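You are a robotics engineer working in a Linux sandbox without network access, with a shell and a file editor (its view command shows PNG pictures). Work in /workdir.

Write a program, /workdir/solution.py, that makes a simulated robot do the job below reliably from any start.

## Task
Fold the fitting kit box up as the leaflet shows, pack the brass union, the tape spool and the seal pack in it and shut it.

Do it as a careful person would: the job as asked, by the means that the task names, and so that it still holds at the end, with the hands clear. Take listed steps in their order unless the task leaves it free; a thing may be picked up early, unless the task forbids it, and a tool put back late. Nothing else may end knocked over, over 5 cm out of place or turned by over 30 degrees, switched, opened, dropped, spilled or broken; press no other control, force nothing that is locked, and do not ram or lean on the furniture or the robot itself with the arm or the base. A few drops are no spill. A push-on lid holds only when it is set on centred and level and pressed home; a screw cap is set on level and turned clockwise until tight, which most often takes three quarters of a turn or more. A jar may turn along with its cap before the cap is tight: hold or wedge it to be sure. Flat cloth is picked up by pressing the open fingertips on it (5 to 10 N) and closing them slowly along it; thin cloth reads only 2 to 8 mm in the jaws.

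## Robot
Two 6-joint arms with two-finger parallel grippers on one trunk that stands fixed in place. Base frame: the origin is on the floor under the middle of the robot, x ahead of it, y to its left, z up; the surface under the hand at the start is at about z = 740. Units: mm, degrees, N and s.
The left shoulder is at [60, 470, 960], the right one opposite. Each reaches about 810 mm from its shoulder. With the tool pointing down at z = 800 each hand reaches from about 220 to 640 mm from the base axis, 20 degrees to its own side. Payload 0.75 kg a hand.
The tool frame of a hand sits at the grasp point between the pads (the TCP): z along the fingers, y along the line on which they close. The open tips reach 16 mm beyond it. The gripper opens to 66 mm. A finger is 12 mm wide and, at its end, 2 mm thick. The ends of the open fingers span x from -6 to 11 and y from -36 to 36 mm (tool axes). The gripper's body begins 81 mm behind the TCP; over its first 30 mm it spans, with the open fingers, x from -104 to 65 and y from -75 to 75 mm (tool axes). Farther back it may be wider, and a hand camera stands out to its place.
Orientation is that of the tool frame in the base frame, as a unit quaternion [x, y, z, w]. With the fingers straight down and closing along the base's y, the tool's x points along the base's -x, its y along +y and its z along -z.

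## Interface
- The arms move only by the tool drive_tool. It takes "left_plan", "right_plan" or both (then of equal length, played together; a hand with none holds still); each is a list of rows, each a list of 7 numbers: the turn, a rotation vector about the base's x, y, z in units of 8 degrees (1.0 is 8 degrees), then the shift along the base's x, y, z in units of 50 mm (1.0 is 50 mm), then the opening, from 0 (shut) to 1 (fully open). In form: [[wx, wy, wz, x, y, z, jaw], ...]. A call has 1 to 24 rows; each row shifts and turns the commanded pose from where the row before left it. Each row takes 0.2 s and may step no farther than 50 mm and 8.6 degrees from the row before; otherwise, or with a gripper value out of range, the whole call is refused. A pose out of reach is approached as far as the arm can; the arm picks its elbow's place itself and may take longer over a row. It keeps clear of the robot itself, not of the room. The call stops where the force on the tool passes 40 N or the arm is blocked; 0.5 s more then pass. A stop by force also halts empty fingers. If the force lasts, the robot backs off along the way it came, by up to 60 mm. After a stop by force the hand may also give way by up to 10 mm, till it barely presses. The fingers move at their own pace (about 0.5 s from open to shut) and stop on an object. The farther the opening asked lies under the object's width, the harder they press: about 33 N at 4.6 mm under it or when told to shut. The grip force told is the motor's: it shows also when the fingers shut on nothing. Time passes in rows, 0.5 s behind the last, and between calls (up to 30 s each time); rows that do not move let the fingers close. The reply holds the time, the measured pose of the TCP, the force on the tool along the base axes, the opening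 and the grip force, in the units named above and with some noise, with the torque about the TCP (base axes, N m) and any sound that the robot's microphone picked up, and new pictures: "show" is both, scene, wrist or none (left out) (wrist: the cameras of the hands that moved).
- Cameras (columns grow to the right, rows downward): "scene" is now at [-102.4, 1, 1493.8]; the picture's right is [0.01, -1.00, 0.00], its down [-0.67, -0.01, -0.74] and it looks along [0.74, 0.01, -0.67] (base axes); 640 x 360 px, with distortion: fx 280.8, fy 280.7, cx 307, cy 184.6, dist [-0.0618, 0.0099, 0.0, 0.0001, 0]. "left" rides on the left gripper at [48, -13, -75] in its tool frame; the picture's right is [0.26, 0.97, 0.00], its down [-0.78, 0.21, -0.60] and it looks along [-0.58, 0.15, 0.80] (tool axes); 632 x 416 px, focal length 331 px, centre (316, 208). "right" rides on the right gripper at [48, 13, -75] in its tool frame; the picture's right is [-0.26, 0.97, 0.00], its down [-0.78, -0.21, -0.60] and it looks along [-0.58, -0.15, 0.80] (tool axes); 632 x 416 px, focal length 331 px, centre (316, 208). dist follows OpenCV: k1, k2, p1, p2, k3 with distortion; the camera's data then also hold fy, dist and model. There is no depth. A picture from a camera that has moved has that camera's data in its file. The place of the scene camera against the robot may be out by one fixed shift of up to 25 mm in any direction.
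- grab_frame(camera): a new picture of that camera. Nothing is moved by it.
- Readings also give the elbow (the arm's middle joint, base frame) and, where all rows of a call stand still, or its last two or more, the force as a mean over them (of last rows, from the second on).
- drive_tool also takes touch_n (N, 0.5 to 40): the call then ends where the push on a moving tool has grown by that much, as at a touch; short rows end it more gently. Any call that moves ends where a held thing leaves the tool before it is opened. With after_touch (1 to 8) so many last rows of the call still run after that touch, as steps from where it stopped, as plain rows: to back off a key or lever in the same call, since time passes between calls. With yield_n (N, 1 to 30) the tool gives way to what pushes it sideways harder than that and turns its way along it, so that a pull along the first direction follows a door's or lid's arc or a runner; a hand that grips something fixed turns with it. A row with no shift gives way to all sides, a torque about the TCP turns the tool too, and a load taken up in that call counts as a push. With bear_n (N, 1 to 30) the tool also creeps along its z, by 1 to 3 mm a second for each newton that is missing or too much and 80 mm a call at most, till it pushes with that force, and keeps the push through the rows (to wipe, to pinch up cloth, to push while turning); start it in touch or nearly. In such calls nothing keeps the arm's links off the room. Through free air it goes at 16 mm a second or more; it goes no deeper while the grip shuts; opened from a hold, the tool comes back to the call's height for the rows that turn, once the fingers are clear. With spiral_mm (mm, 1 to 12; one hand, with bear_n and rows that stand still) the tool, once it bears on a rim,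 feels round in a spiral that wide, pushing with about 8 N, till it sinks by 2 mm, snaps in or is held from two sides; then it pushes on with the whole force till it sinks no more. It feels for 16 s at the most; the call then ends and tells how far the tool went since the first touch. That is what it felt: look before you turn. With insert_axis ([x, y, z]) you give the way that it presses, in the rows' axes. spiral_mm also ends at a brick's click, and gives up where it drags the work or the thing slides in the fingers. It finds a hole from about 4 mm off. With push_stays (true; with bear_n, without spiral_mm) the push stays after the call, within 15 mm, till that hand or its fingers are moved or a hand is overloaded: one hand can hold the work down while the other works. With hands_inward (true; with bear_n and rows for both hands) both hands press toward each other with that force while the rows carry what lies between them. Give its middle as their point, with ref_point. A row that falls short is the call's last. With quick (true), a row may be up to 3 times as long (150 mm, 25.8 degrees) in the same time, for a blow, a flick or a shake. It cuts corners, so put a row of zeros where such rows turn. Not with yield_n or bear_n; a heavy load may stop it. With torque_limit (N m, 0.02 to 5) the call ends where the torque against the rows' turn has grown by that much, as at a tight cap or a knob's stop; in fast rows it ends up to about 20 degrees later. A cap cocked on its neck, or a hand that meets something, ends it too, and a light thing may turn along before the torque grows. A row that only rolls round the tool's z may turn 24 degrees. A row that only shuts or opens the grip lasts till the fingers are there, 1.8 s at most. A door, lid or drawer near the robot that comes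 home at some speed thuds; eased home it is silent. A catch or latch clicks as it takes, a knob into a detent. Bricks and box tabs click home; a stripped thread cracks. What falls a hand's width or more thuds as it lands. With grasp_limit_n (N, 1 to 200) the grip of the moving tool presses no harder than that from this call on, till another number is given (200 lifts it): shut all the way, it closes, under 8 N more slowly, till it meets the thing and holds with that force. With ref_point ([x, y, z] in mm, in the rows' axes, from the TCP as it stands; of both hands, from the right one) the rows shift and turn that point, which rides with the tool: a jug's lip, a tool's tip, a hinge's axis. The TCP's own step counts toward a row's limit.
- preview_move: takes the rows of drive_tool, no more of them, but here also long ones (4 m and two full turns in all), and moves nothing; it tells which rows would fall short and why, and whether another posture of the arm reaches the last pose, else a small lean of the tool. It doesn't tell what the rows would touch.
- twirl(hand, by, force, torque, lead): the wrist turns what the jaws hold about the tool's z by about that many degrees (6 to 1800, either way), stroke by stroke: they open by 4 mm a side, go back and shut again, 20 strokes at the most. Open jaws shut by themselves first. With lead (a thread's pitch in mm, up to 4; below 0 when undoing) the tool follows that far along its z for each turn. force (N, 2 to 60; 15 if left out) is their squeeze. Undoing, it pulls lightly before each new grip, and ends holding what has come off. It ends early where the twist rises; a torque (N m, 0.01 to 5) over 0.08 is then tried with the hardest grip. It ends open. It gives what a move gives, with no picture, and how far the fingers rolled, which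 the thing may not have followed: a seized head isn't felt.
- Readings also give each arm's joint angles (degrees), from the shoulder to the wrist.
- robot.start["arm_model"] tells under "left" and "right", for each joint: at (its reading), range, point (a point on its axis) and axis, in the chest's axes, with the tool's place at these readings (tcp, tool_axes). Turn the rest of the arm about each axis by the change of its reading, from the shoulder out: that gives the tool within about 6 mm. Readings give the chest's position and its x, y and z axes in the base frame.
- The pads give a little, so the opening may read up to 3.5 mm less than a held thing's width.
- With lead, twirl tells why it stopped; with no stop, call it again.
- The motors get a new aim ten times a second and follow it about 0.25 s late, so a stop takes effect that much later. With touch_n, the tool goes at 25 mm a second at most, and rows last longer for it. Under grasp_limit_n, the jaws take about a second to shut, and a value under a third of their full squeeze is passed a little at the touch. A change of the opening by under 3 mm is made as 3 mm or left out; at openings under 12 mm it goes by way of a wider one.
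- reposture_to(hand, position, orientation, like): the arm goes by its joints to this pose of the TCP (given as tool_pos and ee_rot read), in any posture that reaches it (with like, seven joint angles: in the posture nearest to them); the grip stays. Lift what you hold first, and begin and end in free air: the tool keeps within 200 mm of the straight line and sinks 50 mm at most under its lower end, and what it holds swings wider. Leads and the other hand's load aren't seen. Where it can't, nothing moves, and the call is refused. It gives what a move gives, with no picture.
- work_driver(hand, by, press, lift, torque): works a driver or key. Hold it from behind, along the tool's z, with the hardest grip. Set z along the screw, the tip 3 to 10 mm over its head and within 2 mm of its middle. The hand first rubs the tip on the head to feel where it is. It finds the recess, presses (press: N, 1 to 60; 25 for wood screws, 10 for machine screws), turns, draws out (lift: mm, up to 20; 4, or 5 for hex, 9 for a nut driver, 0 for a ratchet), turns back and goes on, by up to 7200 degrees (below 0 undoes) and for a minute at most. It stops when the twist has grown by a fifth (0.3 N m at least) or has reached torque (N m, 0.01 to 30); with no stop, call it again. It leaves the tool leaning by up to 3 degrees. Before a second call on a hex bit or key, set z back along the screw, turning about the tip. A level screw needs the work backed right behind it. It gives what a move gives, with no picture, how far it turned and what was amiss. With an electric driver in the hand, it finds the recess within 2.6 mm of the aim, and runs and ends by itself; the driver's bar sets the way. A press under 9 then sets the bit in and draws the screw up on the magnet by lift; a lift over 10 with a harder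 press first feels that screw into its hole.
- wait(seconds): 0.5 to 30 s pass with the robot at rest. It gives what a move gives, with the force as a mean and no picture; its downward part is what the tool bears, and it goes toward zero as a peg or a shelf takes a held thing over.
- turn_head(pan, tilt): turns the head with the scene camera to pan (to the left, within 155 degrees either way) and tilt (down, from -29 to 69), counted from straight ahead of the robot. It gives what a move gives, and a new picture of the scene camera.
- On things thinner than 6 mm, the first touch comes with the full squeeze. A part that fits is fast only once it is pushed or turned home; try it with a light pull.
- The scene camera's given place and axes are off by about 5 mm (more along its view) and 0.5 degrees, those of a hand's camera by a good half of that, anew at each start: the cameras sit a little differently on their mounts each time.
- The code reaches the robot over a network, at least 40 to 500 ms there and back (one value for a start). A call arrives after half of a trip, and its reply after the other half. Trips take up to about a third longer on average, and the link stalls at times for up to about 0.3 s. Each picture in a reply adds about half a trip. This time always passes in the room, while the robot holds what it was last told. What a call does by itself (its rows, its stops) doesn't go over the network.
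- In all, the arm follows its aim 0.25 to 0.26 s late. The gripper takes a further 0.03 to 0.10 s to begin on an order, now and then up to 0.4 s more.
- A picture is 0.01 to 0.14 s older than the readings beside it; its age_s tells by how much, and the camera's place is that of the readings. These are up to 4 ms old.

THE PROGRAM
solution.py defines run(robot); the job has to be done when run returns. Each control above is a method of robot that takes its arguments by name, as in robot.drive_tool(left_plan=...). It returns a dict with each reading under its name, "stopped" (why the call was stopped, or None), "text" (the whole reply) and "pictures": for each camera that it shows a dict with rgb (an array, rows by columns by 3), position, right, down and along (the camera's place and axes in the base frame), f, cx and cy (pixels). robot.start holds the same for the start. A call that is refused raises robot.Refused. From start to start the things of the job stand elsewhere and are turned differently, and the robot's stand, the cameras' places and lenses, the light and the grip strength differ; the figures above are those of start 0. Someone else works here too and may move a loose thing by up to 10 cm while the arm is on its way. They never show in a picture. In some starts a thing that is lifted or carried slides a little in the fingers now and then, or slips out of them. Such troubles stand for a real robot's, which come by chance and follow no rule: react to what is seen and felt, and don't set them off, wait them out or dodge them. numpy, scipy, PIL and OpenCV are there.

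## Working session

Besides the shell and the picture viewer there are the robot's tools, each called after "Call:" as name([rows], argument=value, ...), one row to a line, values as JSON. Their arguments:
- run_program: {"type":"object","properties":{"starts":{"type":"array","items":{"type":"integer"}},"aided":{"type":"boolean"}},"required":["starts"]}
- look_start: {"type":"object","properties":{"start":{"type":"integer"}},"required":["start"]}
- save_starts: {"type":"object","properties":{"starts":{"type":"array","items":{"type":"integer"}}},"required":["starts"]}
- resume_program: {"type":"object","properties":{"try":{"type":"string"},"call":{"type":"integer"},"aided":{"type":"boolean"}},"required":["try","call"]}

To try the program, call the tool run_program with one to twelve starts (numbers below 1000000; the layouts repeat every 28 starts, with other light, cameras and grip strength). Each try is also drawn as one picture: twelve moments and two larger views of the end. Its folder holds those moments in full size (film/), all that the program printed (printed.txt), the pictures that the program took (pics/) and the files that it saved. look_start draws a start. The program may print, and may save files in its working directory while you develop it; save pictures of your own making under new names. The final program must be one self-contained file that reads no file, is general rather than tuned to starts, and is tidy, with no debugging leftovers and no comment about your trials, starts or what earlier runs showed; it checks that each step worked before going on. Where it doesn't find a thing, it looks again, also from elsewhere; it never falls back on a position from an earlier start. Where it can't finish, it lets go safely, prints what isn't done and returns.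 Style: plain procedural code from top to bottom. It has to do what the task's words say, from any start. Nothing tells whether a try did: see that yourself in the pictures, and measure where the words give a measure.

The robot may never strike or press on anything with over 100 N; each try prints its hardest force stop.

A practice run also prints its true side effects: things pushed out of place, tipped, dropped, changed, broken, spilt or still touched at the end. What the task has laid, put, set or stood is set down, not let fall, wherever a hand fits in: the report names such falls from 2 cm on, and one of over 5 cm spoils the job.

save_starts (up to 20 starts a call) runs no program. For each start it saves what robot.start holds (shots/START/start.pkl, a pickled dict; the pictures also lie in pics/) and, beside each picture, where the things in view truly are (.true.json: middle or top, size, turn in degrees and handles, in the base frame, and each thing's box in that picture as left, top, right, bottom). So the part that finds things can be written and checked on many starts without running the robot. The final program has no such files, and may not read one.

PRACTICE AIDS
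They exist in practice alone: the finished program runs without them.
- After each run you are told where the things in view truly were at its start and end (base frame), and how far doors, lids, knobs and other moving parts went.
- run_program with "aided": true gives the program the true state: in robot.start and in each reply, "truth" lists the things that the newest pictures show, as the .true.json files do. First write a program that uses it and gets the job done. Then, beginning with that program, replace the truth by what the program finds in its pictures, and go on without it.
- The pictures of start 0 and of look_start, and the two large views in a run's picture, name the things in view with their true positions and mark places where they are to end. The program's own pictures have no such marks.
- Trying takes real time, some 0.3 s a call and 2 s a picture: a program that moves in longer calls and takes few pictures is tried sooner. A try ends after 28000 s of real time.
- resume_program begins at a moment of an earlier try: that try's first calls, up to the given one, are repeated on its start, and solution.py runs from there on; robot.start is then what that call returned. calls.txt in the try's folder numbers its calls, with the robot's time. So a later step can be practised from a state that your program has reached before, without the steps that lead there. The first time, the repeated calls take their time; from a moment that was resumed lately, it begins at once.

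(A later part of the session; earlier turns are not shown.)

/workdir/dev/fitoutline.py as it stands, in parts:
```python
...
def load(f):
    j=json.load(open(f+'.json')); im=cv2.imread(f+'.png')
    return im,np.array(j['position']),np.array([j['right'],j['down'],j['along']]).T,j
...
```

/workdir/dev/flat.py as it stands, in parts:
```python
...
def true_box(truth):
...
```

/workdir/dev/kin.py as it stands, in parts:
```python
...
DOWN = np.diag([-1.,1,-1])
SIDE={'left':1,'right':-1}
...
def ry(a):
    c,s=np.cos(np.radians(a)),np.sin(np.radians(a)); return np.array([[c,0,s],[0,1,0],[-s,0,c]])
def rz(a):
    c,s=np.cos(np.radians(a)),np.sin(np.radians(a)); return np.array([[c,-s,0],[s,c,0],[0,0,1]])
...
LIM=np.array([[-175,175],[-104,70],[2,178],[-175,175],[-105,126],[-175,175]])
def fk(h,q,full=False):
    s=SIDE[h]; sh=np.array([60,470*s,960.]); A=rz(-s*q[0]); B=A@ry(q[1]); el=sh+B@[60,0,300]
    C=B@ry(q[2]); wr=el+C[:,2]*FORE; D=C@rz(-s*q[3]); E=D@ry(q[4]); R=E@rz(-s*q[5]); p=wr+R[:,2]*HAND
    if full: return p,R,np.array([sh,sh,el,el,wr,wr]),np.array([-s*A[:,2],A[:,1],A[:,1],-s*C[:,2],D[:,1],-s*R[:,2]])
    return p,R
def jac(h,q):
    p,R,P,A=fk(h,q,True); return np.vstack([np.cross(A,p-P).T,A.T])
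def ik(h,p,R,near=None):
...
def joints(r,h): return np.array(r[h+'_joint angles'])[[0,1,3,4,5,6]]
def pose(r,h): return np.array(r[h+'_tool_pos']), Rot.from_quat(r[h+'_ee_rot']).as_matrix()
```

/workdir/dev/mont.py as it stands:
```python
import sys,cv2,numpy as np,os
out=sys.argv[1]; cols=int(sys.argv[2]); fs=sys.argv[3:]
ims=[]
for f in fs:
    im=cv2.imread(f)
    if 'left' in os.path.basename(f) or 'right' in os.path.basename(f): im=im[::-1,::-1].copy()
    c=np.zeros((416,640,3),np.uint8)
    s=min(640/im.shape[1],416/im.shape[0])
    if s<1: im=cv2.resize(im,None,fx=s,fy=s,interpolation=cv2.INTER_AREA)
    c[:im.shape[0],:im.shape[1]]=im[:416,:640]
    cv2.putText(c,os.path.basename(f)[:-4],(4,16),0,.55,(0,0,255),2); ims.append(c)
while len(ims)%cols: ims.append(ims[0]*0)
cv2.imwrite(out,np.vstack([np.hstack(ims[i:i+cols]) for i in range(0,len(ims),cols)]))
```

```bash
cd /workdir; cat >> dev/kin.py <<'EOF'
def grav(h,q):
    p,R,P,A=fk(h,q,True)
    ms=[(.8,P[1]+(P[2]-P[1])*.68,2),(.75,P[2]+(P[4]-P[2])*.55,3),(.85,P[4]+R@[-8,0,85],6)]
    t=np.zeros(6)
    for m,c,n in ms: t[:n]+=(np.cross(c-P[:n],[0,0,-9.81e-3*m])*A[:n]).sum(1)
    return t
EOF
cat > tmp/t3.py <<'EOF'
import sys,pickle; sys.path.insert(0,'dev')
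from kin import *
from scipy.optimize import least_squares
np.set_printoptions(linewidth=200,suppress=True,precision=2)
for run in ('005_start13','005_start4'):
  st,L=pickle.load(open(f'runs/{run}/log.pkl','rb'))
  for hh in SIDE:
    p0,R0=fk(hh,joints(st,hh)); D=[(q0,q,ik(h,*pose(r,h),q),r) for h,q0,q,r in L if h==hh]
    G=[grav(hh,d[2]) for d in D]
    def res(x,raw=False):
        out=[]; e=np.zeros(6); Ro=R0.T@DOWN@Rot.from_rotvec(x[21:24],degrees=True).as_matrix()
        qp=ik(hh,p0+x[:3],R0@Ro,D[0][0])
        for (q0,q,qr,r),g in zip(D,G):
            p,R=fk(hh,q); qc=ik(hh,p+x[:3],R@Ro,q)
            if qc is None: out.append(np.ones(6)*3); continue
            e=np.clip(e+(qc-qp),-abs(x[3:9]),abs(x[3:9])); qp=qc
            out.append(qr-(qc-e+x[9:15]*g+x[15:21]))
        if raw: return np.array(out)
        return np.r_[np.ravel(out),x[9:15]*.1,x[15:21]*3,x[21:]*.3]
    s=least_squares(res,np.r_[0,0,0,[.4]*6,[0]*15],loss='soft_l1',f_scale=.3); r=res(s.x,True)
    print(run,hh,s.x[:3],'fr',s.x[3:9],'c',s.x[9:15],s.x[15:21],s.x[21:],'rms',r.std(0))
EOF
python3 tmp/t3.py | cut -c1-320
cat > tmp/t2.py <<'EOF'
import sys,pickle; sys.path.insert(0,'dev')
from kin import *
from scipy.optimize import least_squares
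np.set_printoptions(linewidth=200,suppress=True,precision=2)
O=pickle.load(open('tmp/cal.pkl','rb'))
for run in ('005_start13','005_start4'):
  for hh in SIDE:
    D=[o for o in O if o[0]==run and o[1]==hh and o[9]>100]
    for mode in (0,1,2,3):
      def res(x,raw=False):
        r=[]
        for o in D:
            q=o[4]; p,R=fk(hh,q); tc=R.T@(o[5]-p); Rc=R.T@o[6]
            p1,R1,P,A=fk(hh,q+x[:6],True)
            if mode&1: p1=p1+x[12:15]
            if mode&2: p1=p1+x[15]*(P[2]-P[1])/300+x[16]*(P[4]-P[2])/300
            t2=p1+R1@(tc+x[6:9]); R2=R1@Rot.from_rotvec(x[9:12],degrees=True).as_matrix()@Rc
            dR=o[8]@R2.T; e=dR@(p1-t2)+o[7]-p1
            r.append(np.r_[e,Rot.from_matrix(dR).as_rotvec(degrees=True)*4])
        if raw: return np.array(r)
        return np.r_[np.ravel(r),x[:6]/3*.5,x[6:9]/2*.5,x[9:12]/.3*.5,x[12:]*.1]
      s=least_squares(res,np.zeros(17),loss='soft_l1'); r=res(s.x,True)
      print(run[4:],hh,mode,s.x[:6],s.x[6:12],s.x[12:],'rms',r.std(0)/[1,1,1,4,4,4])
EOF
python3 tmp/t2.py
```

```text
005_start13 left [-0.15 -0.06  6.95] fr [0.16 0.71 0.56 0.09 0.23 0.3 ] c [ 0.    0.14  0.15  0.67 -0.33  0.04] [ 0.03 -0.   -0.01 -0.03  0.11 -0.  ] [ 0.04 -0.05  0.15] rms [0.13 0.23 0.27 0.13 0.2  0.22]
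005_start13 right [ 0.42 -0.74  9.96] fr [ 0.16  0.72  0.4   0.12 -0.03  0.3 ] c [-0.    0.16  0.16  0.8   0.62  0.41] [ 0.08 -0.02  0.   -0.03 -0.04 -0.  ] [-0.04 -0.12 -0.17] rms [0.16 0.2  0.28 0.17 0.19 0.25]
005_start4 left [ 2.2  -0.65  6.41] fr [0.23 0.64 0.42 0.15 0.11 0.29] c [ 0.    0.13  0.24  0.82  0.21 -0.09] [ 0.03 -0.01 -0.   -0.01 -0.04  0.  ] [ 0.   -0.06 -0.  ] rms [0.15 0.17 0.32 0.19 0.2  0.27]
005_start4 right [-0.96 -0.68  9.54] fr [0.14 0.69 0.27 0.14 0.08 0.28] c [0.   0.17 0.08 0.73 0.53 0.95] [ 0.03  0.01 -0.01 -0.02  0.05 -0.  ] [-0.3  -0.   -0.26] rms [0.15 0.27 0.38 0.13 0.29 0.18]
start13 left 0 [ 0.14  0.07 -0.06 -0.42  0.11 -4.33] [ 2.78 -0.18 -0.81 -0.19 -0.07  0.02] [0. 0. 0. 0. 0.] rms [0.18 0.17 0.2  0.03 0.04 0.04]
start13 left 1 [ 0.08 -0.06  0.22 -0.4  -0.   -4.42] [ 3.03 -0.03 -0.64 -0.18 -0.08  0.03] [ 0.22 -1.29  0.38  0.    0.  ] rms [0.12 0.13 0.17 0.03 0.03 0.02]
start13 left 2 [ 0.14 -0.04  0.14 -0.41  0.05 -4.34] [ 2.84 -0.13 -0.38 -0.19 -0.08  0.03] [-0.    0.    0.    0.69  0.27] rms [0.13 0.18 0.2  0.03 0.04 0.02]
start13 left 3 [ 0.08 -0.05  0.21 -0.4  -0.01 -4.41] [ 3.08 -0.04 -0.75 -0.18 -0.07  0.03] [ 0.43 -1.54  0.33 -0.18 -0.23] rms [0.12 0.13 0.16 0.03 0.03 0.02]
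start13 right 0 [ 0.03 -0.58  0.45  0.9  -0.88  5.17] [-2.49 -0.02  5.25  0.05  0.35  0.02] [0. 0. 0. 0. 0.] rms [0.64 0.97 0.84 0.1  0.14 0.11]
start13 right 1 [-0.07 -0.2  -0.13  0.89 -0.74  5.1 ] [-2.93  0.05  4.66  0.06  0.4   0.01] [-2.35 -1.04 -0.3   0.    0.  ] rms [0.55 0.7  0.85 0.11 0.14 0.09]
start13 right 2 [ 0.03 -0.2  -0.07  0.9  -0.79  5.19] [-2.52  0.33  3.53  0.06  0.37  0.01] [ 0.   -0.    0.   -1.83 -0.67] rms [0.61 0.73 0.81 0.1  0.14 0.1 ]
start13 right 3 [-0.07 -0.14 -0.15  0.9  -0.78  5.09] [-2.69  0.12  3.99  0.06  0.39  0.01] [-1.4  -0.01  0.51 -1.53 -0.3 ] rms [0.56 0.66 0.82 0.11 0.14 0.1 ]
start4 left 0 [-0.91  0.35 -0.77  1.2   1.91 -1.59] [-0.    2.2   1.24 -0.29  0.41 -0.02] [0. 0. 0. 0. 0.] rms [0.45 0.52 0.53 0.19 0.15 0.1 ]
start4 left 1 [-0.13 -0.23  0.1   1.17  1.67 -0.82] [ 0.22  1.42  1.34 -0.32  0.28 -0.02] [ 7.59  1.82 -0.7   0.    0.  ] rms [0.28 0.27 0.34 0.05 0.08 0.05]
start4 left 2 [-0.91  0.27 -0.65  1.2   1.87 -1.6 ] [-0.04  2.24  1.44 -0.28  0.4  -0.02] [-0.   -0.   -0.    0.36  0.23] rms [0.47 0.51 0.54 0.19 0.15 0.09]
start4 left 3 [-0.12 -0.25  0.12  1.17  1.68 -0.81] [ 0.2   1.43  1.43 -0.32  0.27 -0.02] [ 7.57  1.95 -0.98  0.3  -0.05] rms [0.28 0.26 0.34 0.05 0.08 0.05]
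start4 right 0 [ 1.04 -0.32  0.48 -1.37 -1.77  1.1 ] [-2.41 -0.05  4.51  0.07  0.08 -0.  ] [0. 0. 0. 0. 0.] rms [0.47 0.98 0.37 0.1  0.14 0.09]
start4 right 1 [ 0.47  0.16 -0.27 -1.32 -1.56  0.52] [-2.75 -1.13  4.19  0.05  0.16  0.01] [-6.33  1.14  0.09  0.    0.  ] rms [0.19 0.25 0.25 0.05 0.04 0.03]
start4 right 2 [ 1.05 -0.11  0.18 -1.37 -1.71  1.11] [-2.44 -0.15  3.74  0.06  0.1  -0.01] [ 0.    0.    0.   -0.97 -0.56] rms [0.53 0.91 0.32 0.1  0.13 0.08]
start4 right 3 [ 0.47  0.17 -0.27 -1.32 -1.57  0.52] [-2.81 -1.15  4.6   0.05  0.16  0.02] [-6.7   0.69  0.61  0.12  0.47] rms [0.16 0.22 0.26 0.05 0.04 0.03]
```

```bash
cd /workdir; cat > dev/mot.py <<'EOF'
FRICTION=np.array([.17,.68,.45,.12,.15,.28]); SAG=np.array([0,.15,.16,.75,.3,0])
S={'t':0}
ARM={}
def init(robot):
    S['robot']=robot; S['r']=robot.start
    for h in SIDE:
        q=joints(robot.start,h); p,R=fk(h,q)
        qc=ik(h,p,R,q)-SAG*grav(h,q)
        pc,Rc=fk(h,qc)
        ARM[h]=dict(cmd=(pc,DOWN),off=np.zeros(6),fr=np.zeros(6),bias=np.zeros(6),jaw=1.,aim=q.copy())
def qread(h): return ik(h,*pose(S['r'],h),joints(S['r'],h)) if ik(h,*pose(S['r'],h)) is not None else joints(S['r'],h)
def true_pose(h): return fk(h,qread(h)+ARM[h]['off'])
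def tool(az,tilt,roll=0): return rz(az)@ry(-tilt)@DOWN@rz(roll)
def line(h,a,b,ref,mm,deg):
    (p0,R0),(p1,R1)=a,b; w=Rot.from_matrix(R1@R0.T).as_rotvec()
    n=int(max(np.ceil(np.linalg.norm(p1-p0)/mm),np.ceil(np.degrees(np.linalg.norm(w))/deg),1))
    return [(p0+(p1-p0)*t,Rot.from_rotvec(w*t).as_matrix()@R0) for t in np.arange(1,n+1)/n]
def plan(h,poses,ref=(0,0,0),mm=30,deg=6):
    A=ARM[h]; ref=np.array(ref,float); q=A['aim']; p,R=fk(h,q+A['off']); cur=(p+R@ref,R); Q=[]
    for P in poses:
        P=(np.array(P[0],float),P[1])
        for p,R in line(h,cur,P,ref,mm,deg):
            qq=ik(h,p-R@ref,R,q+A['off'])
            if qq is None or (qq<LIM[:,0]).any() or (qq>LIM[:,1]).any() or abs(qq-A['off']-q).max()>60: raise ValueError(f'{h} out of reach {p} {qq} {q}')
            q=qq-A['off']; Q.append(q)
        cur=P
    return Q
def plan_joint(h,q1,mm=40,deg=7):
    q0=ARM[h]['aim']; n=1
    while True:
        Q=[q0+(q1-q0)*t for t in np.linspace(0,1,n+1)]; P=[fk(h,q) for q in Q]
        if all(np.linalg.norm(b[0]-a[0])<mm and Rot.from_matrix(b[1]@a[1].T).magnitude()<np.radians(deg) for a,b in zip(P,P[1:])): return Q[1:]
        n+=1
def rows_for(h,Q,jaws):
    A=ARM[h]; rows=[]
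    for q,j in zip(Q,jaws):
        A['fr']=np.clip(A['fr']+(q-A['aim'])*4,-FRICTION,FRICTION); A['aim']=q
        p,R=fk(h,q-SAG*grav(h,q)+A['fr']+A['bias']); p0,R0=A['cmd']
        w=Rot.from_matrix(R@R0.T).as_rotvec(degrees=True); d=p-p0
        k=min(1,8.5/(np.linalg.norm(w)+1e-9),49/(np.linalg.norm(d)+1e-9)); w*=k; d*=k
        A['cmd']=(p0+d,Rot.from_rotvec(w,degrees=True).as_matrix()@R0); A['jaw']=j
        rows.append([*(w/8),*(d/50),j])
    return rows
def play(plans,jaw={},hold=0,**kw):
    n=max(len(Q) for Q in plans.values())+hold; rows={}
    for h,Q in plans.items():
        Q=list(Q) or [ARM[h]['aim']]; Q=Q+[Q[-1]]*(n-len(Q)); j=jaw.get(h,ARM[h]['jaw'])
        rows[h]=rows_for(h,Q,j if np.ndim(j) else [j]*n)
    for i in range(0,n,24):
        S['r']=r=S['robot'].drive_tool(**{h+'_plan':v[i:i+24] for h,v in rows.items()},**kw)
        if r['stopped']: print('STOP',r['stopped']); break
        extra=[l for l in r['text'].split('\n') if not l.startswith(('left_','right_','time','chest','head','left joints','right joints','truth'))]
        if extra: print('TEXT',extra)
    return r
def move(h,poses,ref=(0,0,0),jaw=None,mm=30,deg=6,hold=0,**kw):
    return play({h:plan(h,poses,ref,mm,deg)},{} if jaw is None else {h:jaw},hold,**kw)
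def goto(h,p,R,ref=(0,0,0),jaw=None,**kw):
    A=ARM[h]; q=ik(h,np.array(p)-R@np.array(ref,float),R)
    if q is None: raise ValueError('out of reach')
    return play({h:plan_joint(h,q-A['off'])},{} if jaw is None else {h:jaw},**kw)
def settle(hands,tol=.7,n=4):
    for i in range(n):
        todo={}
        for h in hands:
            A=ARM[h]; e=A['aim']-qread(h); d=jac(h,A['aim'])@np.radians(e)
            if np.linalg.norm(d[:3])>tol or np.linalg.norm(d[3:])>.012:
                new=np.clip(A['fr']+e*4,-FRICTION,FRICTION); A['bias']=A['bias']+np.where(abs(new-A['fr'])<.05,e*.8,0)*1; A['fr']=new; todo[h]=[A['aim']]
        if not todo: break
        play(todo,hold=1)
    return i
EOF
cat > dev/exp.py <<'EOF'
import pickle
np.set_printoptions(linewidth=200,suppress=True,precision=1)
B={}
TIP=np.array([0,0,16.])
def fing(sgn,jaw=1): return np.array([0,sgn*(33*jaw+1),16.])
def setbox(truth):
    t,R=true_box(truth); t[2]=740; B['t']=t; B['R']=R; B['yaw']=np.degrees(np.arctan2(R[1,0],R[0,0]))
def W(p): return B['t']+B['R']@np.array(p,float)
def P(p,az,tilt,roll=0): return W(p),tool(B['yaw']+az,tilt,roll)
SH={'inner wall':'iw','wall top':'wt','front wall':'fw','right front ear':'rfe','left front ear':'lfe','right back ear':'rbe','left back ear':'lbe','right side':'rs','left side':'ls','right lid wing':'rw','left lid wing':'lw','back wall':'bw','lid':'lid','lid flap':'fl'}
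def st(tag,refs={}):
    r=S['r']; s=f"{r['time_s']:6.1f} {tag:10s}"
    for h,ref in refs.items():
        p,R=true_pose(h); pa,Ra=fk(h,ARM[h]['aim']+ARM[h]['off']); ref=np.array(ref,float)
        s+=f" {h[0]}:{B['R'].T@(p+R@ref-B['t'])} err{B['R'].T@(p+R@ref-pa-Ra@ref)} F{B['R'].T@r[h+'_wrist_force']} g{r[h+'_grip_width']:.0f}"
    for x in r.get('truth',[]):
        if x['name']=='fitting kit box': s+=f" box{B['R'].T@(x['centre']-B['t'])} {(x['yaw']-B['yaw']+180)%360-180:.0f} t{x['tilt']}"
    s+=' '+' '.join(f"{SH[x['name'][16:]]}={x['now']:.0f}" for x in r.get('truth',[]) if 'now' in x and abs(x['now'])>.4)
    print(s)
def pic(*cams):
    for c in cams: S['robot'].grab_frame(camera=c)
OFF13={'left':[0.14,0.07,-0.06,-0.42,0.11,-4.33],'right':[0.03,-0.58,0.45,0.9,-0.88,5.17]}
def begin13(robot):
    init(robot); setbox(robot.start['truth'])
    for h in SIDE: ARM[h]['off']=np.array(OFF13[h])
EOF
cat > dev/mk.sh <<'EOF'
#!/bin/bash
cd /workdir; cat dev/kin.py dev/flat.py dev/mot.py dev/exp.py $1 > solution.py
EOF
chmod +x dev/mk.sh
cat > dev/e1.py <<'EOF'
def run(robot):
    begin13(robot)
    L=fing(1); 
    goto('right',*P((0,70,60),-130,35,0),TIP,jaw=0); st('r above',{'right':TIP}); print(settle(['right'])); st('settled',{'right':TIP})
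    for z in (20,10,6,3,0,-3,-6,-10):
        move('right',[P((0,70,z),-130,35,0)],TIP,mm=10); st(f'z{z}',{'right':TIP})
    R=tool(B['yaw']+90,50,90); sg=1 if R[2,1]<0 else -1; L=fing(sg); print(sg)
    goto('left',*P((0,-205,50),90,50,90),L,jaw=1); st('l above',{'left':L}); print(settle(['left'])); st('settled',{'left':L})
    for z in (10,4,1,-2):
        move('left',[P((0,-200,z),90,50,90)],L,mm=10); st(f'z{z}',{'left':L})
    pic('left')
    for y in (-192,-188,-184,-180,-175,-170,-165):
        move('left',[P((0,y,-2),90,50,90)],L,mm=4); st(f'y{y}',{'left':L})
    pic('left','right')
    for y,z in ((-165,2),(-165,6),(-165,12),(-160,20),(-150,35),(-135,50),(-110,60)):
        move('left',[P((0,y,z),90,50,90)],L,mm=4); st(f'y{y} z{z}',{'left':L})
    pic('left','right')
    move('left',[P((0,-200,60),90,50,90)],L,mm=15); st('back',{'left':L})
    robot.wait(seconds=5); pic('scene'); play({'left':[]},hold=1); st('later')
EOF
dev/mk.sh dev/e1.py
```

```text
(no output)
```

Call:
run_program(starts=[13], aided=true)

```text
start 13: the program ran to its end; ended at 65 s after 46 calls; force stops 0; side effects: kit box is still touched; picture: runs/006_start13/film.png
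truly, at the start (base frame, mm): fitting kit box middle [434.0, 18.0, 741.0], turned -168.0 degrees; brass union middle [547.0, 306.0, 752.0], turned -64.0 degrees; fitting kit box inside top [435.0, 16.0, 743.0], turned -168.0 degrees; tape spool middle [466.0, 386.0, 749.0], turned 74.0 degrees; seal pack middle [347.0, -353.0, 751.0], turned 55.0 degrees; fitting kit box right back ear middle [351.0, -109.0, 741.0], turned to 0.0 degrees (shut 90.0, open 0.0); fitting kit box right front ear middle [308.0, 101.0, 741.0], turned to -0.0 degrees (shut 90.0, open 0.0); fitting kit box right lid wing middle [383.0, -210.0, 741.0], turned to 0.0 degrees (shut 90.0, open 0.0); fitting kit box inner wall middle [401.0, 179.0, 741.0], turned to -0.0 degrees (shut 90.0, open 0.0); fitting kit box wall top middle [407.0, 151.0, 741.0], turned to -0.0 degrees (shut 90.0, open 0.0); fitting kit box right side middle [329.0, -4.0, 741.0], turned to -0.0 degrees (shut 90.0, open 0.0); fitting kit box front wall middle [412.0, 123.0, 741.0], turned to -0.0 degrees (shut 90.0, open 0.0); fitting kit box back wall middle [456.0, -87.0, 741.0], turned to -0.0 degrees (shut 90.0, open 0.0); fitting kit box lid middle [477.0, -187.0, 741.0], turned to 0.0 degrees (shut 90.0, open 0.0); fitting kit box left front ear middle [517.0, 145.0, 741.0], turned to -0.0 degrees (shut 90.0, open 0.0); fitting kit box lid flap middle [497.0, -283.0, 741.0], turned to 0.0 degrees (shut 90.0, open 0.0)
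truly, at the end (base frame, mm): fitting kit box middle [452.0, 19.0, 741.0], turned -168.0 degrees; fitting kit box inside top [452.0, 17.0, 743.0], turned -168.0 degrees; tape spool middle [466.0, 386.0, 749.0], turned 74.0 degrees; seal pack middle [347.0, -353.0, 751.0], turned 55.0 degrees; fitting kit box back wall middle [474.0, -86.0, 742.0], turned to 0.1 degrees (shut 90.0, open 0.0); fitting kit box inner wall middle [418.0, 180.0, 742.0], turned to 0.4 degrees (shut 90.0, open 0.0); fitting kit box right back ear middle [370.0, -108.0, 742.0], turned to 0.1 degrees (shut 90.0, open 0.0); fitting kit box wall top middle [424.0, 152.0, 742.0], turned to 0.5 degrees (shut 90.0, open 0.0); fitting kit box left back ear middle [579.0, -64.0, 742.0], turned to 0.1 degrees (shut 90.0, open 0.0); fitting kit box right side middle [347.0, -4.0, 742.0], turned to 0.1 degrees (shut 90.0, open 0.0); fitting kit box front wall middle [430.0, 124.0, 742.0], turned to -0.0 degrees (shut 90.0, open 0.0); fitting kit box lid middle [495.0, -186.0, 742.0], turned to -0.1 degrees (shut 90.0, open 0.0); fitting kit box left side middle [557.0, 41.0, 742.0], turned to 0.1 degrees (shut 90.0, open 0.0); fitting kit box right front ear middle [325.0, 102.0, 742.0], turned to -0.0 degrees (shut 90.0, open 0.0); fitting kit box right lid wing middle [402.0, -209.0, 742.0], turned to -0.0 degrees (shut 90.0, open 0.0); fitting kit box left lid wing middle [591.0, -169.0, 742.0], turned to 0.0 degrees (shut 90.0, open 0.0)
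truly, parts that move: fitting kit box right back ear turns from 90 (shut) to 0 (open) degrees: 0 at the start, 0 to 0.1 on the way, 0.1 at the end; fitting kit box right front ear turns from 90 (shut) to 0 (open) degrees: -0 at the start, -0 to -0 on the way, -0 at the end; fitting kit box right lid wing turns from 90 (shut) to 0 (open) degrees: 0 at the start, 0 to 0 on the way, -0 at the end; fitting kit box inner wall turns from 90 (shut) to 0 (open) degrees: -0 at the start, -0 to 0.5 on the way, 0.4 at the end; fitting kit box wall top turns from 90 (shut) to 0 (open) degrees: -0 at the start, -0 to 0.8 on the way, 0.5 at the end; fitting kit box right side turns from 90 (shut) to 0 (open) degrees: -0 at the start, -0 to 0.1 on the way, 0.1 at the end; fitting kit box front wall turns from 90 (shut) to 0 (open) degrees: -0 at the start, -0 to 1.2 on the way, -0 at the end; fitting kit box back wall turns from 90 (shut) to 0 (open) degrees: -0 at the start, -0 to 0.2 on the way, 0.1 at the end
04.7   48.4] err[ 0.7  0.3 -1.6] F[-0.6  0.5  3. ] g66 box[-9.2 -6.5  1. ] 0 t0 
3
  30.1 settled    l:[   0.8 -205.3   50.5] err[ 0.8 -0.3  0.5] F[ 5.  -3.1  3.7] g66 box[-10.2  -6.3   1. ] 0 t0 
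  31.9 z10        l:[   1.  -202.6    8.9] err[ 1.  -2.6 -1.1] F[ 4.5 -3.2  5.1] g66 box[-10.2  -6.3   1. ] 0 t0 
  32.8 z4         l:[   1.  -202.4    1.8] err[ 1.  -2.4 -2.2] F[ 4.  -4.2  4.5] g66 box[-10.2  -6.3   1. ] 0 t0 
  33.8 z1         l:[   0.5 -201.8    0.7] err[ 0.5 -1.8 -0.3] F[ 5.4 -5.2  8.4] g66 box[-10.2  -6.3   1. ] 0 t0 
  34.8 z-2        l:[   0.3 -201.6    0.4] err[ 0.3 -1.6  2.4] F[  7.4 -11.2  16.3] g65 box[-10.2  -6.3   1. ] 0 t0 
  36.4 y-192      l:[  -2.5 -198.9    0.2] err[-2.5 -6.9  2.2] F[ 10.8 -14.5  17.4] g65 box[-10.2  -6.3   1. ] 0 t0 
  37.4 y-188      l:[  -4.9 -196.1    0.2] err[-4.9 -8.1  2.2] F[  8.6 -15.8  17.3] g65 box[-10.2  -6.3   1. ] 0 t0 
  38.5 y-184      l:[  -9.9 -193.8    0.2] err[-9.9 -9.8  2.2] F[  6.2 -15.9  17.2] g65 box[-11.2  -6.    1. ] 0 t0 
  39.5 y-180      l:[ -11.  -192.9    0.6] err[-11.  -12.9   2.6] F[  8.9 -19.1  17.5] g66 box[-12.   -4.9   1. ] 0 t0 
  40.7 y-175      l:[ -13.2 -190.6    0.6] err[-13.2 -15.6   2.6] F[  7.7 -20.4  18.7] g66 box[-13.5  -2.5   1. ] -1 t0 
  41.9 y-170      l:[ -15.8 -187.7    0.6] err[-15.8 -17.7   2.6] F[  7.1 -22.5  19.3] g66 box[-16.1   0.1   1. ] -1 t0 
  43.0 y-165      l:[ -17.5 -185.6    0.7] err[-17.5 -20.6   2.7] F[  7.4 -23.4  19.1] g66 box[-17.6   2.4   1. ] -1 t0 
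  45.1 y-165 z2   l:[ -17.6 -185.2    0.8] err[-17.6 -20.2  -1.2] F[ -3.3 -11.8  -0.1] g66 box[-17.6   2.4   1. ] -1 t0 
  46.0 y-165 z6   l:[ -15.8 -184.9    0.8] err[-15.8 -19.9  -5.2] F[-8.8 -6.3 -6.5] g66 box[-17.4   3.4   1. ] 0 t0 
  47.2 y-165 z12  l:[ -12.  -184.6    4.6] err[-12.  -19.6  -7.4] F[-6.8 -7.7 -8.2] g66 box[-17.4   3.4   1. ] 0 t0 iw=0 wt=1 fw=1
  48.6 y-160 z20  l:[   0.3 -161.2   20. ] err[ 0.3 -1.2  0. ] F[ 1.1 -1.5 -5.9] g66 box[-17.4   3.4   1. ] 0 t0 wt=1
  50.4 y-150 z35  l:[   0.1 -151.4   34.8] err[ 0.1 -1.4 -0.2] F[-0.5 -0.6 -4.7] g66 box[-17.4   3.4   1. ] 0 t0 wt=0
  52.4 y-135 z50  l:[   0.6 -136.3   49. ] err[ 0.6 -1.3 -1. ] F[ 0.4 -1.9 -6. ] g66 box[-17.4   3.4   1. ] 0 t0 wt=0
  54.6 y-110 z60  l:[   1.2 -111.5   58.8] err[ 1.2 -1.5 -1.2] F[ 4.8 -6.2  1.9] g66 box[-17.4   3.4   1. ] 0 t0 wt=0
  57.4 back       l:[   1.  -200.1   59.5] err[ 1.  -0.1 -0.5] F[-5.6  4.1 -4.7] g66 box[-17.4   3.4   1. ] 0 t0 wt=0
  64.6 later      box[-17.6   2.4   1. ] 0 t0 wt=0
```

```bash
cd /workdir; cat $(ls -d runs/* | tail -1)/printed.txt
```

```text
   3.9 r above    r:[ 0.9 70.3 59.3] err[ 0.9  0.3 -0.7] F[-1.6 -1.5  3.3] g0 box[ 0.2 -0.3  1. ] 0 t0 
3
   8.7 settled    r:[-0.8 70.2 59.4] err[-0.8  0.2 -0.6] F[ 2.5  1.2 -4.2] g0 box[ 0.2 -0.3  1. ] 0 t0 
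  10.4 z20        r:[-0.6 69.9 19.7] err[-0.6 -0.1 -0.3] F[5.2 1.3 4. ] g0 box[ 0.2 -0.3  1. ] 0 t0 
  11.4 z10        r:[-0.4 70.5 10.2] err[-0.4  0.5  0.2] F[7.6 3.5 6.3] g0 box[ 0.2 -0.3  1. ] 0 t0 
  12.4 z6         r:[-2.7 69.3 10.1] err[-2.7 -0.7  4.1] F[7.  3.  9.7] g0 box[-1.9 -0.8  1. ] 0 t0 
  13.3 z3         r:[-3.5 68.9  9.8] err[-3.5 -1.1  6.8] F[ 9.2  4.3 11.2] g0 box[-3.1 -1.6  1. ] 0 t0 
  14.3 z0         r:[-4.7 68.   9.9] err[-4.7 -2.   9.9] F[ 8.6  5.1 12.7] g0 box[-3.3 -2.6  1. ] 0 t0 
  15.3 z-3        r:[-6.4 67.1  9.9] err[-6.4 -2.9 12.9] F[ 9.6  6.1 15.8] g0 box[-5.5 -3.2  1. ] 0 t0 
  16.2 z-6        r:[-8.4 66.4 10. ] err[-8.4 -3.6 16. ] F[ 9.9  5.5 17.5] g0 box[-6.9 -4.9  1. ] 0 t0 
  17.2 z-10       r:[-9.7 65.3  9.8] err[-9.7 -4.7 19.8] F[12.5  7.1 21.8] g0 box[-8.1 -5.7  1. ] 0 t0 
-1
  25.4 l above    l:[   0.7 -204.7   48.4] err[ 0.7  0.3 -1.6] F[-0.6  0.5  3. ] g66 box[-9.2 -6.5  1. ] 0 t0 
3
  30.1 settled    l:[   0.8 -205.3   50.5] err[ 0.8 -0.3  0.5] F[ 5.  -3.1  3.7] g66 box[-10.2  -6.3   1. ] 0 t0 
  31.9 z10        l:[   1.  -202.6    8.9] err[ 1.  -2.6 -1.1] F[ 4.5 -3.2  5.1] g66 box[-10.2  -6.3   1. ] 0 t0 
  32.8 z4         l:[   1.  -202.4    1.8] err[ 1.  -2.4 -2.2] F[ 4.  -4.2  4.5] g66 box[-10.2  -6.3   1. ] 0 t0 
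  33.8 z1         l:[   0.5 -201.8    0.7] err[ 0.5 -1.8 -0.3] F[ 5.4 -5.2  8.4] g66 box[-10.2  -6.3   1. ] 0 t0 
  34.8 z-2        l:[   0.3 -201.6    0.4] err[ 0.3 -1.6  2.4] F[  7.4 -11.2  16.3] g65 box[-10.2  -6.3   1. ] 0 t0 
  36.4 y-192      l:[  -2.5 -198.9    0.2] err[-2.5 -6.9  2.2] F[ 10.8 -14.5  17.4] g65 box[-10.2  -6.3   1. ] 0 t0 
  37.4 y-188      l:[  -4.9 -196.1    0.2] err[-4.9 -8.1  2.2] F[  8.6 -15.8  17.3] g65 box[-10.2  -6.3   1. ] 0 t0 
  38.5 y-184      l:[  -9.9 -193.8    0.2] err[-9.9 -9.8  2.2] F[  6.2 -15.9  17.2] g65 box[-11.2  -6.    1. ] 0 t0 
  39.5 y-180      l:[ -11.  -192.9    0.6] err[-11.  -12.9   2.6] F[  8.9 -19.1  17.5] g66 box[-12.   -4.9   1. ] 0 t0 
  40.7 y-175      l:[ -13.2 -190.6    0.6] err[-13.2 -15.6   2.6] F[  7.7 -20.4  18.7] g66 box[-13.5  -2.5   1. ] -1 t0 
  41.9 y-170      l:[ -15.8 -187.7    0.6] err[-15.8 -17.7   2.6] F[  7.1 -22.5  19.3] g66 box[-16.1   0.1   1. ] -1 t0 
  43.0 y-165      l:[ -17.5 -185.6    0.7] err[-17.5 -20.6   2.7] F[  7.4 -23.4  19.1] g66 box[-17.6   2.4   1. ] -1 t0 
  45.1 y-165 z2   l:[ -17.6 -185.2    0.8] err[-17.6 -20.2  -1.2] F[ -3.3 -11.8  -0.1] g66 box[-17.6   2.4   1. ] -1 t0 
  46.0 y-165 z6   l:[ -15.8 -184.9    0.8] err[-15.8 -19.9  -5.2] F[-8.8 -6.3 -6.5] g66 box[-17.4   3.4   1. ] 0 t0 
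  47.2 y-165 z12  l:[ -12.  -184.6    4.6] err[-12.  -19.6  -7.4] F[-6.8 -7.7 -8.2] g66 box[-17.4   3.4   1. ] 0 t0 iw=0 wt=1 fw=1
  48.6 y-160 z20  l:[   0.3 -161.2   20. ] err[ 0.3 -1.2  0. ] F[ 1.1 -1.5 -5.9] g66 box[-17.4   3.4   1. ] 0 t0 wt=1
  50.4 y-150 z35  l:[   0.1 -151.4   34.8] err[ 0.1 -1.4 -0.2] F[-0.5 -0.6 -4.7] g66 box[-17.4   3.4   1. ] 0 t0 wt=0
  52.4 y-135 z50  l:[   0.6 -136.3   49. ] err[ 0.6 -1.3 -1. ] F[ 0.4 -1.9 -6. ] g66 box[-17.4   3.4   1. ] 0 t0 wt=0
  54.6 y-110 z60  l:[   1.2 -111.5   58.8] err[ 1.2 -1.5 -1.2] F[ 4.8 -6.2  1.9] g66 box[-17.4   3.4   1. ] 0 t0 wt=0
  57.4 back       l:[   1.  -200.1   59.5] err[ 1.  -0.1 -0.5] F[-5.6  4.1 -4.7] g66 box[-17.4   3.4   1. ] 0 t0 wt=0
  64.6 later      box[-17.6   2.4   1. ] 0 t0 wt=0
```

```bash
cd /workdir; cat >> dev/exp.py <<'EOF'
def cam_tool(h):
    s=SIDE[h]; return np.array([48.4,-12.8*s,-74.5]),np.array([[.256*s,.9667,0],[-.776,.2055*s,-.596],[-.576,.1525*s,.803]]).T
def lookpose(h,eye,at,up):
    """tool pose whose camera is at eye, looks at 'at'; picture's down along 'up'"""
    a=np.array(at,float)-eye; a/=np.linalg.norm(a); d=np.array(up,float); d-=a*(a@d); d/=np.linalg.norm(d)
    tc,Rc=cam_tool(h); R=np.array([np.cross(d,a),d,a]).T@Rc.T; R=Rot.from_matrix(R).as_matrix()
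    return eye-R@tc,R
EOF
cat > dev/e2.py <<'EOF'
def run(robot):
    begin13(robot); log=[]
    goto('left',[300,330,1000],DOWN)
    c=np.array([400,10,860.])
    eye=c+[-30,90,150]
    p,R=lookpose('left',eye,c+[0,-15,10],[1,-.4,0])
    for roll,jaw in ((0,1),(0,0),(90,0),(90,1)):
        goto('right',c,tool(25,60,roll-(0)),jaw=jaw); 
        if not log: goto('left',p,R)
        play({'right':[]},hold=3)
        f=robot.grab_frame(camera='left'); g=robot.grab_frame(camera='right')
        log.append((S['r'],f,g,true_pose('left'),true_pose('right')))
    pickle.dump(log,open('log.pkl','wb'))
EOF
dev/mk.sh dev/e2.py
```

```text
(no output)
```

Call:
run_program(starts=[13], aided=true)

```text
start 13: the program ran to its end; ended at 30 s after 19 calls; force stops 0; side effects: none; picture: runs/007_start13/film.png
truly, at the start (base frame, mm): fitting kit box middle [434.0, 18.0, 741.0], turned -168.0 degrees; brass union middle [547.0, 306.0, 752.0], turned -64.0 degrees; fitting kit box inside top [435.0, 16.0, 743.0], turned -168.0 degrees; tape spool middle [466.0, 386.0, 749.0], turned 74.0 degrees; seal pack middle [347.0, -353.0, 751.0], turned 55.0 degrees; fitting kit box right back ear middle [351.0, -109.0, 741.0], turned to 0.0 degrees (shut 90.0, open 0.0); fitting kit box right front ear middle [308.0, 101.0, 741.0], turned to -0.0 degrees (shut 90.0, open 0.0); fitting kit box right lid wing middle [383.0, -210.0, 741.0], turned to 0.0 degrees (shut 90.0, open 0.0); fitting kit box inner wall middle [401.0, 179.0, 741.0], turned to -0.0 degrees (shut 90.0, open 0.0); fitting kit box wall top middle [407.0, 151.0, 741.0], turned to -0.0 degrees (shut 90.0, open 0.0); fitting kit box right side middle [329.0, -4.0, 741.0], turned to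 -0.0 degrees (shut 90.0, open 0.0); fitting kit box front wall middle [412.0, 123.0, 741.0], turned to -0.0 degrees (shut 90.0, open 0.0); fitting kit box back wall middle [456.0, -87.0, 741.0], turned to -0.0 degrees (shut 90.0, open 0.0); fitting kit box lid middle [477.0, -187.0, 741.0], turned to 0.0 degrees (shut 90.0, open 0.0); fitting kit box left front ear middle [517.0, 145.0, 741.0], turned to -0.0 degrees (shut 90.0, open 0.0); fitting kit box lid flap middle [497.0, -283.0, 741.0], turned to 0.0 degrees (shut 90.0, open 0.0)
truly, at the end (base frame, mm): fitting kit box middle [434.0, 18.0, 741.0], turned -168.0 degrees; brass union middle [547.0, 306.0, 752.0], turned -64.0 degrees; fitting kit box inside top [435.0, 16.0, 743.0], turned -168.0 degrees; tape spool middle [466.0, 386.0, 749.0], turned 74.0 degrees; seal pack middle [347.0, -353.0, 751.0], turned 55.0 degrees; fitting kit box right side middle [329.0, -4.0, 741.0], turned to -0.0 degrees (shut 90.0, open 0.0); fitting kit box front wall middle [412.0, 123.0, 741.0], turned to -0.0 degrees (shut 90.0, open 0.0); fitting kit box back wall middle [456.0, -87.0, 741.0], turned to -0.0 degrees (shut 90.0, open 0.0); fitting kit box right front ear middle [308.0, 101.0, 741.0], turned to -0.0 degrees (shut 90.0, open 0.0); fitting kit box right back ear middle [351.0, -109.0, 741.0], turned to 0.0 degrees (shut 90.0, open 0.0); fitting kit box wall top middle [407.0, 151.0, 741.0], turned to -0.0 degrees (shut 90.0, open 0.0); fitting kit box left side middle [539.0, 39.0, 741.0], turned to -0.0 degrees (shut 90.0, open 0.0); fitting kit box inner wall middle [401.0, 179.0, 741.0], turned to -0.0 degrees (shut 90.0, open 0.0); fitting kit box left front ear middle [517.0, 145.0, 741.0], turned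 to -0.0 degrees (shut 90.0, open 0.0); fitting kit box left back ear middle [561.0, -65.0, 741.0], turned to 0.0 degrees (shut 90.0, open 0.0); fitting kit box lid middle [477.0, -187.0, 741.0], turned to 0.0 degrees (shut 90.0, open 0.0)
truly, parts that move: fitting kit box right back ear turns from 90 (shut) to 0 (open) degrees: 0 at the start, 0 to 0 on the way, 0 at the end; fitting kit box right front ear turns from 90 (shut) to 0 (open) degrees: -0 at the start, -0 to -0 on the way, -0 at the end; fitting kit box right lid wing turns from 90 (shut) to 0 (open) degrees: 0 at the start, 0 to 0 on the way, 0 at the end; fitting kit box inner wall turns from 90 (shut) to 0 (open) degrees: -0 at the start, -0 to -0 on the way, -0 at the end; fitting kit box wall top turns from 90 (shut) to 0 (open) degrees: -0 at the start, -0 to -0 on the way, -0 at the end; fitting kit box right side turns from 90 (shut) to 0 (open) degrees: -0 at the start, -0 to -0 on the way, -0 at the end; fitting kit box front wall turns from 90 (shut) to 0 (open) degrees: -0 at the start, -0 to -0 on the way, -0 at the end; fitting kit box back wall turns from 90 (shut) to 0 (open) degrees: -0 at the start, -0 to -0 on the way, -0 at the end
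```

```bash
cd /workdir; d=$(ls -d runs/* | tail -1); python3 dev/mont.py tmp/a.png 3 $(ls $d/pics/*left.png | tail -n +2) $(ls $d/pics/*right.png | tail -n +2 | head -2)
```

```text
(no output)
```

View /workdir/tmp/a.png

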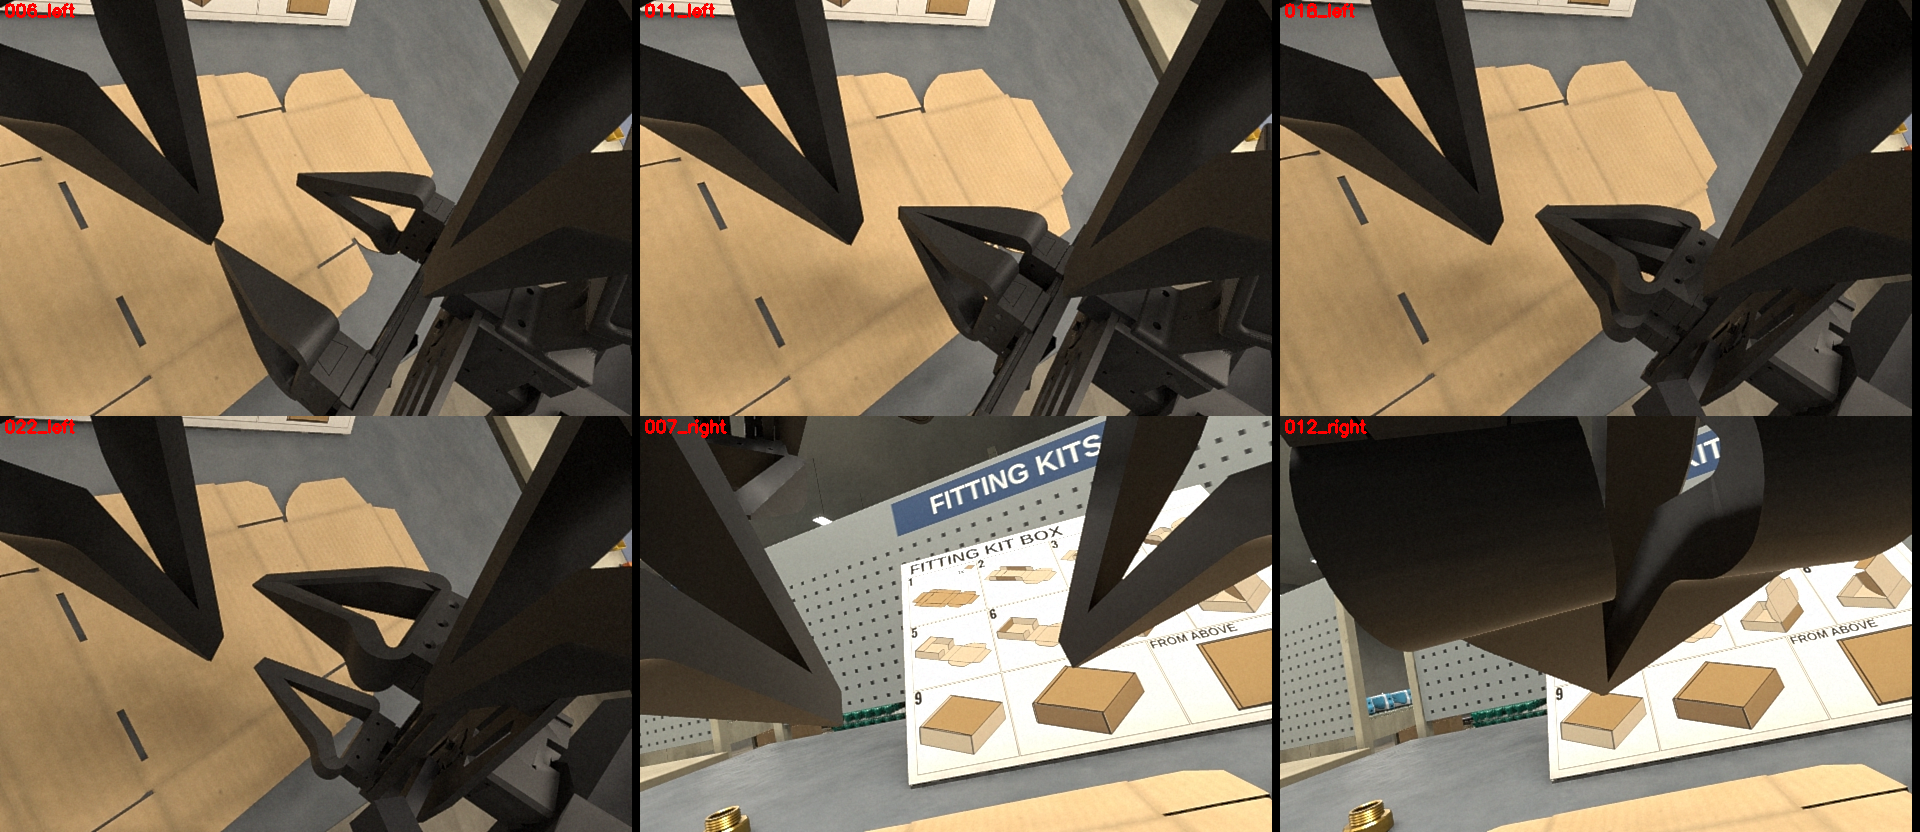

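```bash
cd /workdir; cat > tmp/t.py <<'EOF'
import sys,pickle,cv2; sys.path.insert(0,'dev')
from kin import *
L=pickle.load(open('runs/007_start13/log.pkl','rb'))
CE={'left':[2.78,-0.18,-0.81,-0.19,-0.07,0.02],'right':[-2.49,-0.02,5.25,0.05,0.35,0.02]}
def cam(e,h):
    r,f,g,tl,tr=e; pic=(f if h=='left' else g)['pictures'][h]; p,R=pose(r,h)
    tc=R.T@(pic['position']-p); Rc=R.T@np.array([pic['right'],pic['down'],pic['along']]).T
    p1,R1=tl if h=='left' else tr; x=CE[h]
    return pic['rgb'][:,:,::-1],p1+R1@(tc+x[:3]),R1@Rot.from_rotvec(x[3:],degrees=True).as_matrix()@Rc
def rect(e,h,of,axis,val):
    im,t,R=cam(e,h); p,Rt=e[4] if of=='right' else e[3]; S=4
    A,Z=np.meshgrid(np.arange(-60,60,1/S),np.arange(-100,30,1/S))
    P=np.stack([A,0*A+val,Z] if axis=='y' else [0*A+val,A,Z],-1)@Rt.T+p; c=(P-t)@R
    o=cv2.remap(im.copy(),(c[...,0]/c[...,2]*331.4+315.5).astype('f4'),(c[...,1]/c[...,2]*331.4+207.5).astype('f4'),cv2.INTER_CUBIC)
    o=(255*(o/255.)**.55).astype('u1')
    for a in range(-60,60,10): cv2.line(o,((a+60)*S,0),((a+60)*S,999),(0,0,255) if a==0 else (200,120,0),1)
    for z in range(-100,30,10): cv2.line(o,(0,(z+100)*S),(999,(z+100)*S),(0,0,255) if z==0 else (200,120,0),1)
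    return o
a=[rect(L[0],'right','right','y',-33),rect(L[0],'right','right','y',33),rect(L[0],'left','left','y',33),rect(L[0],'left','left','y',-33)]
b=[rect(L[0],'left','right','x',-6),rect(L[1],'left','right','x',-6),rect(L[3],'left','right','y',33),rect(L[3],'left','right','y',-33)]
cv2.imwrite('tmp/a.png',np.vstack([np.hstack(a),np.hstack(b)]))
EOF
python3 tmp/t.py
```

```text
(no output)
```

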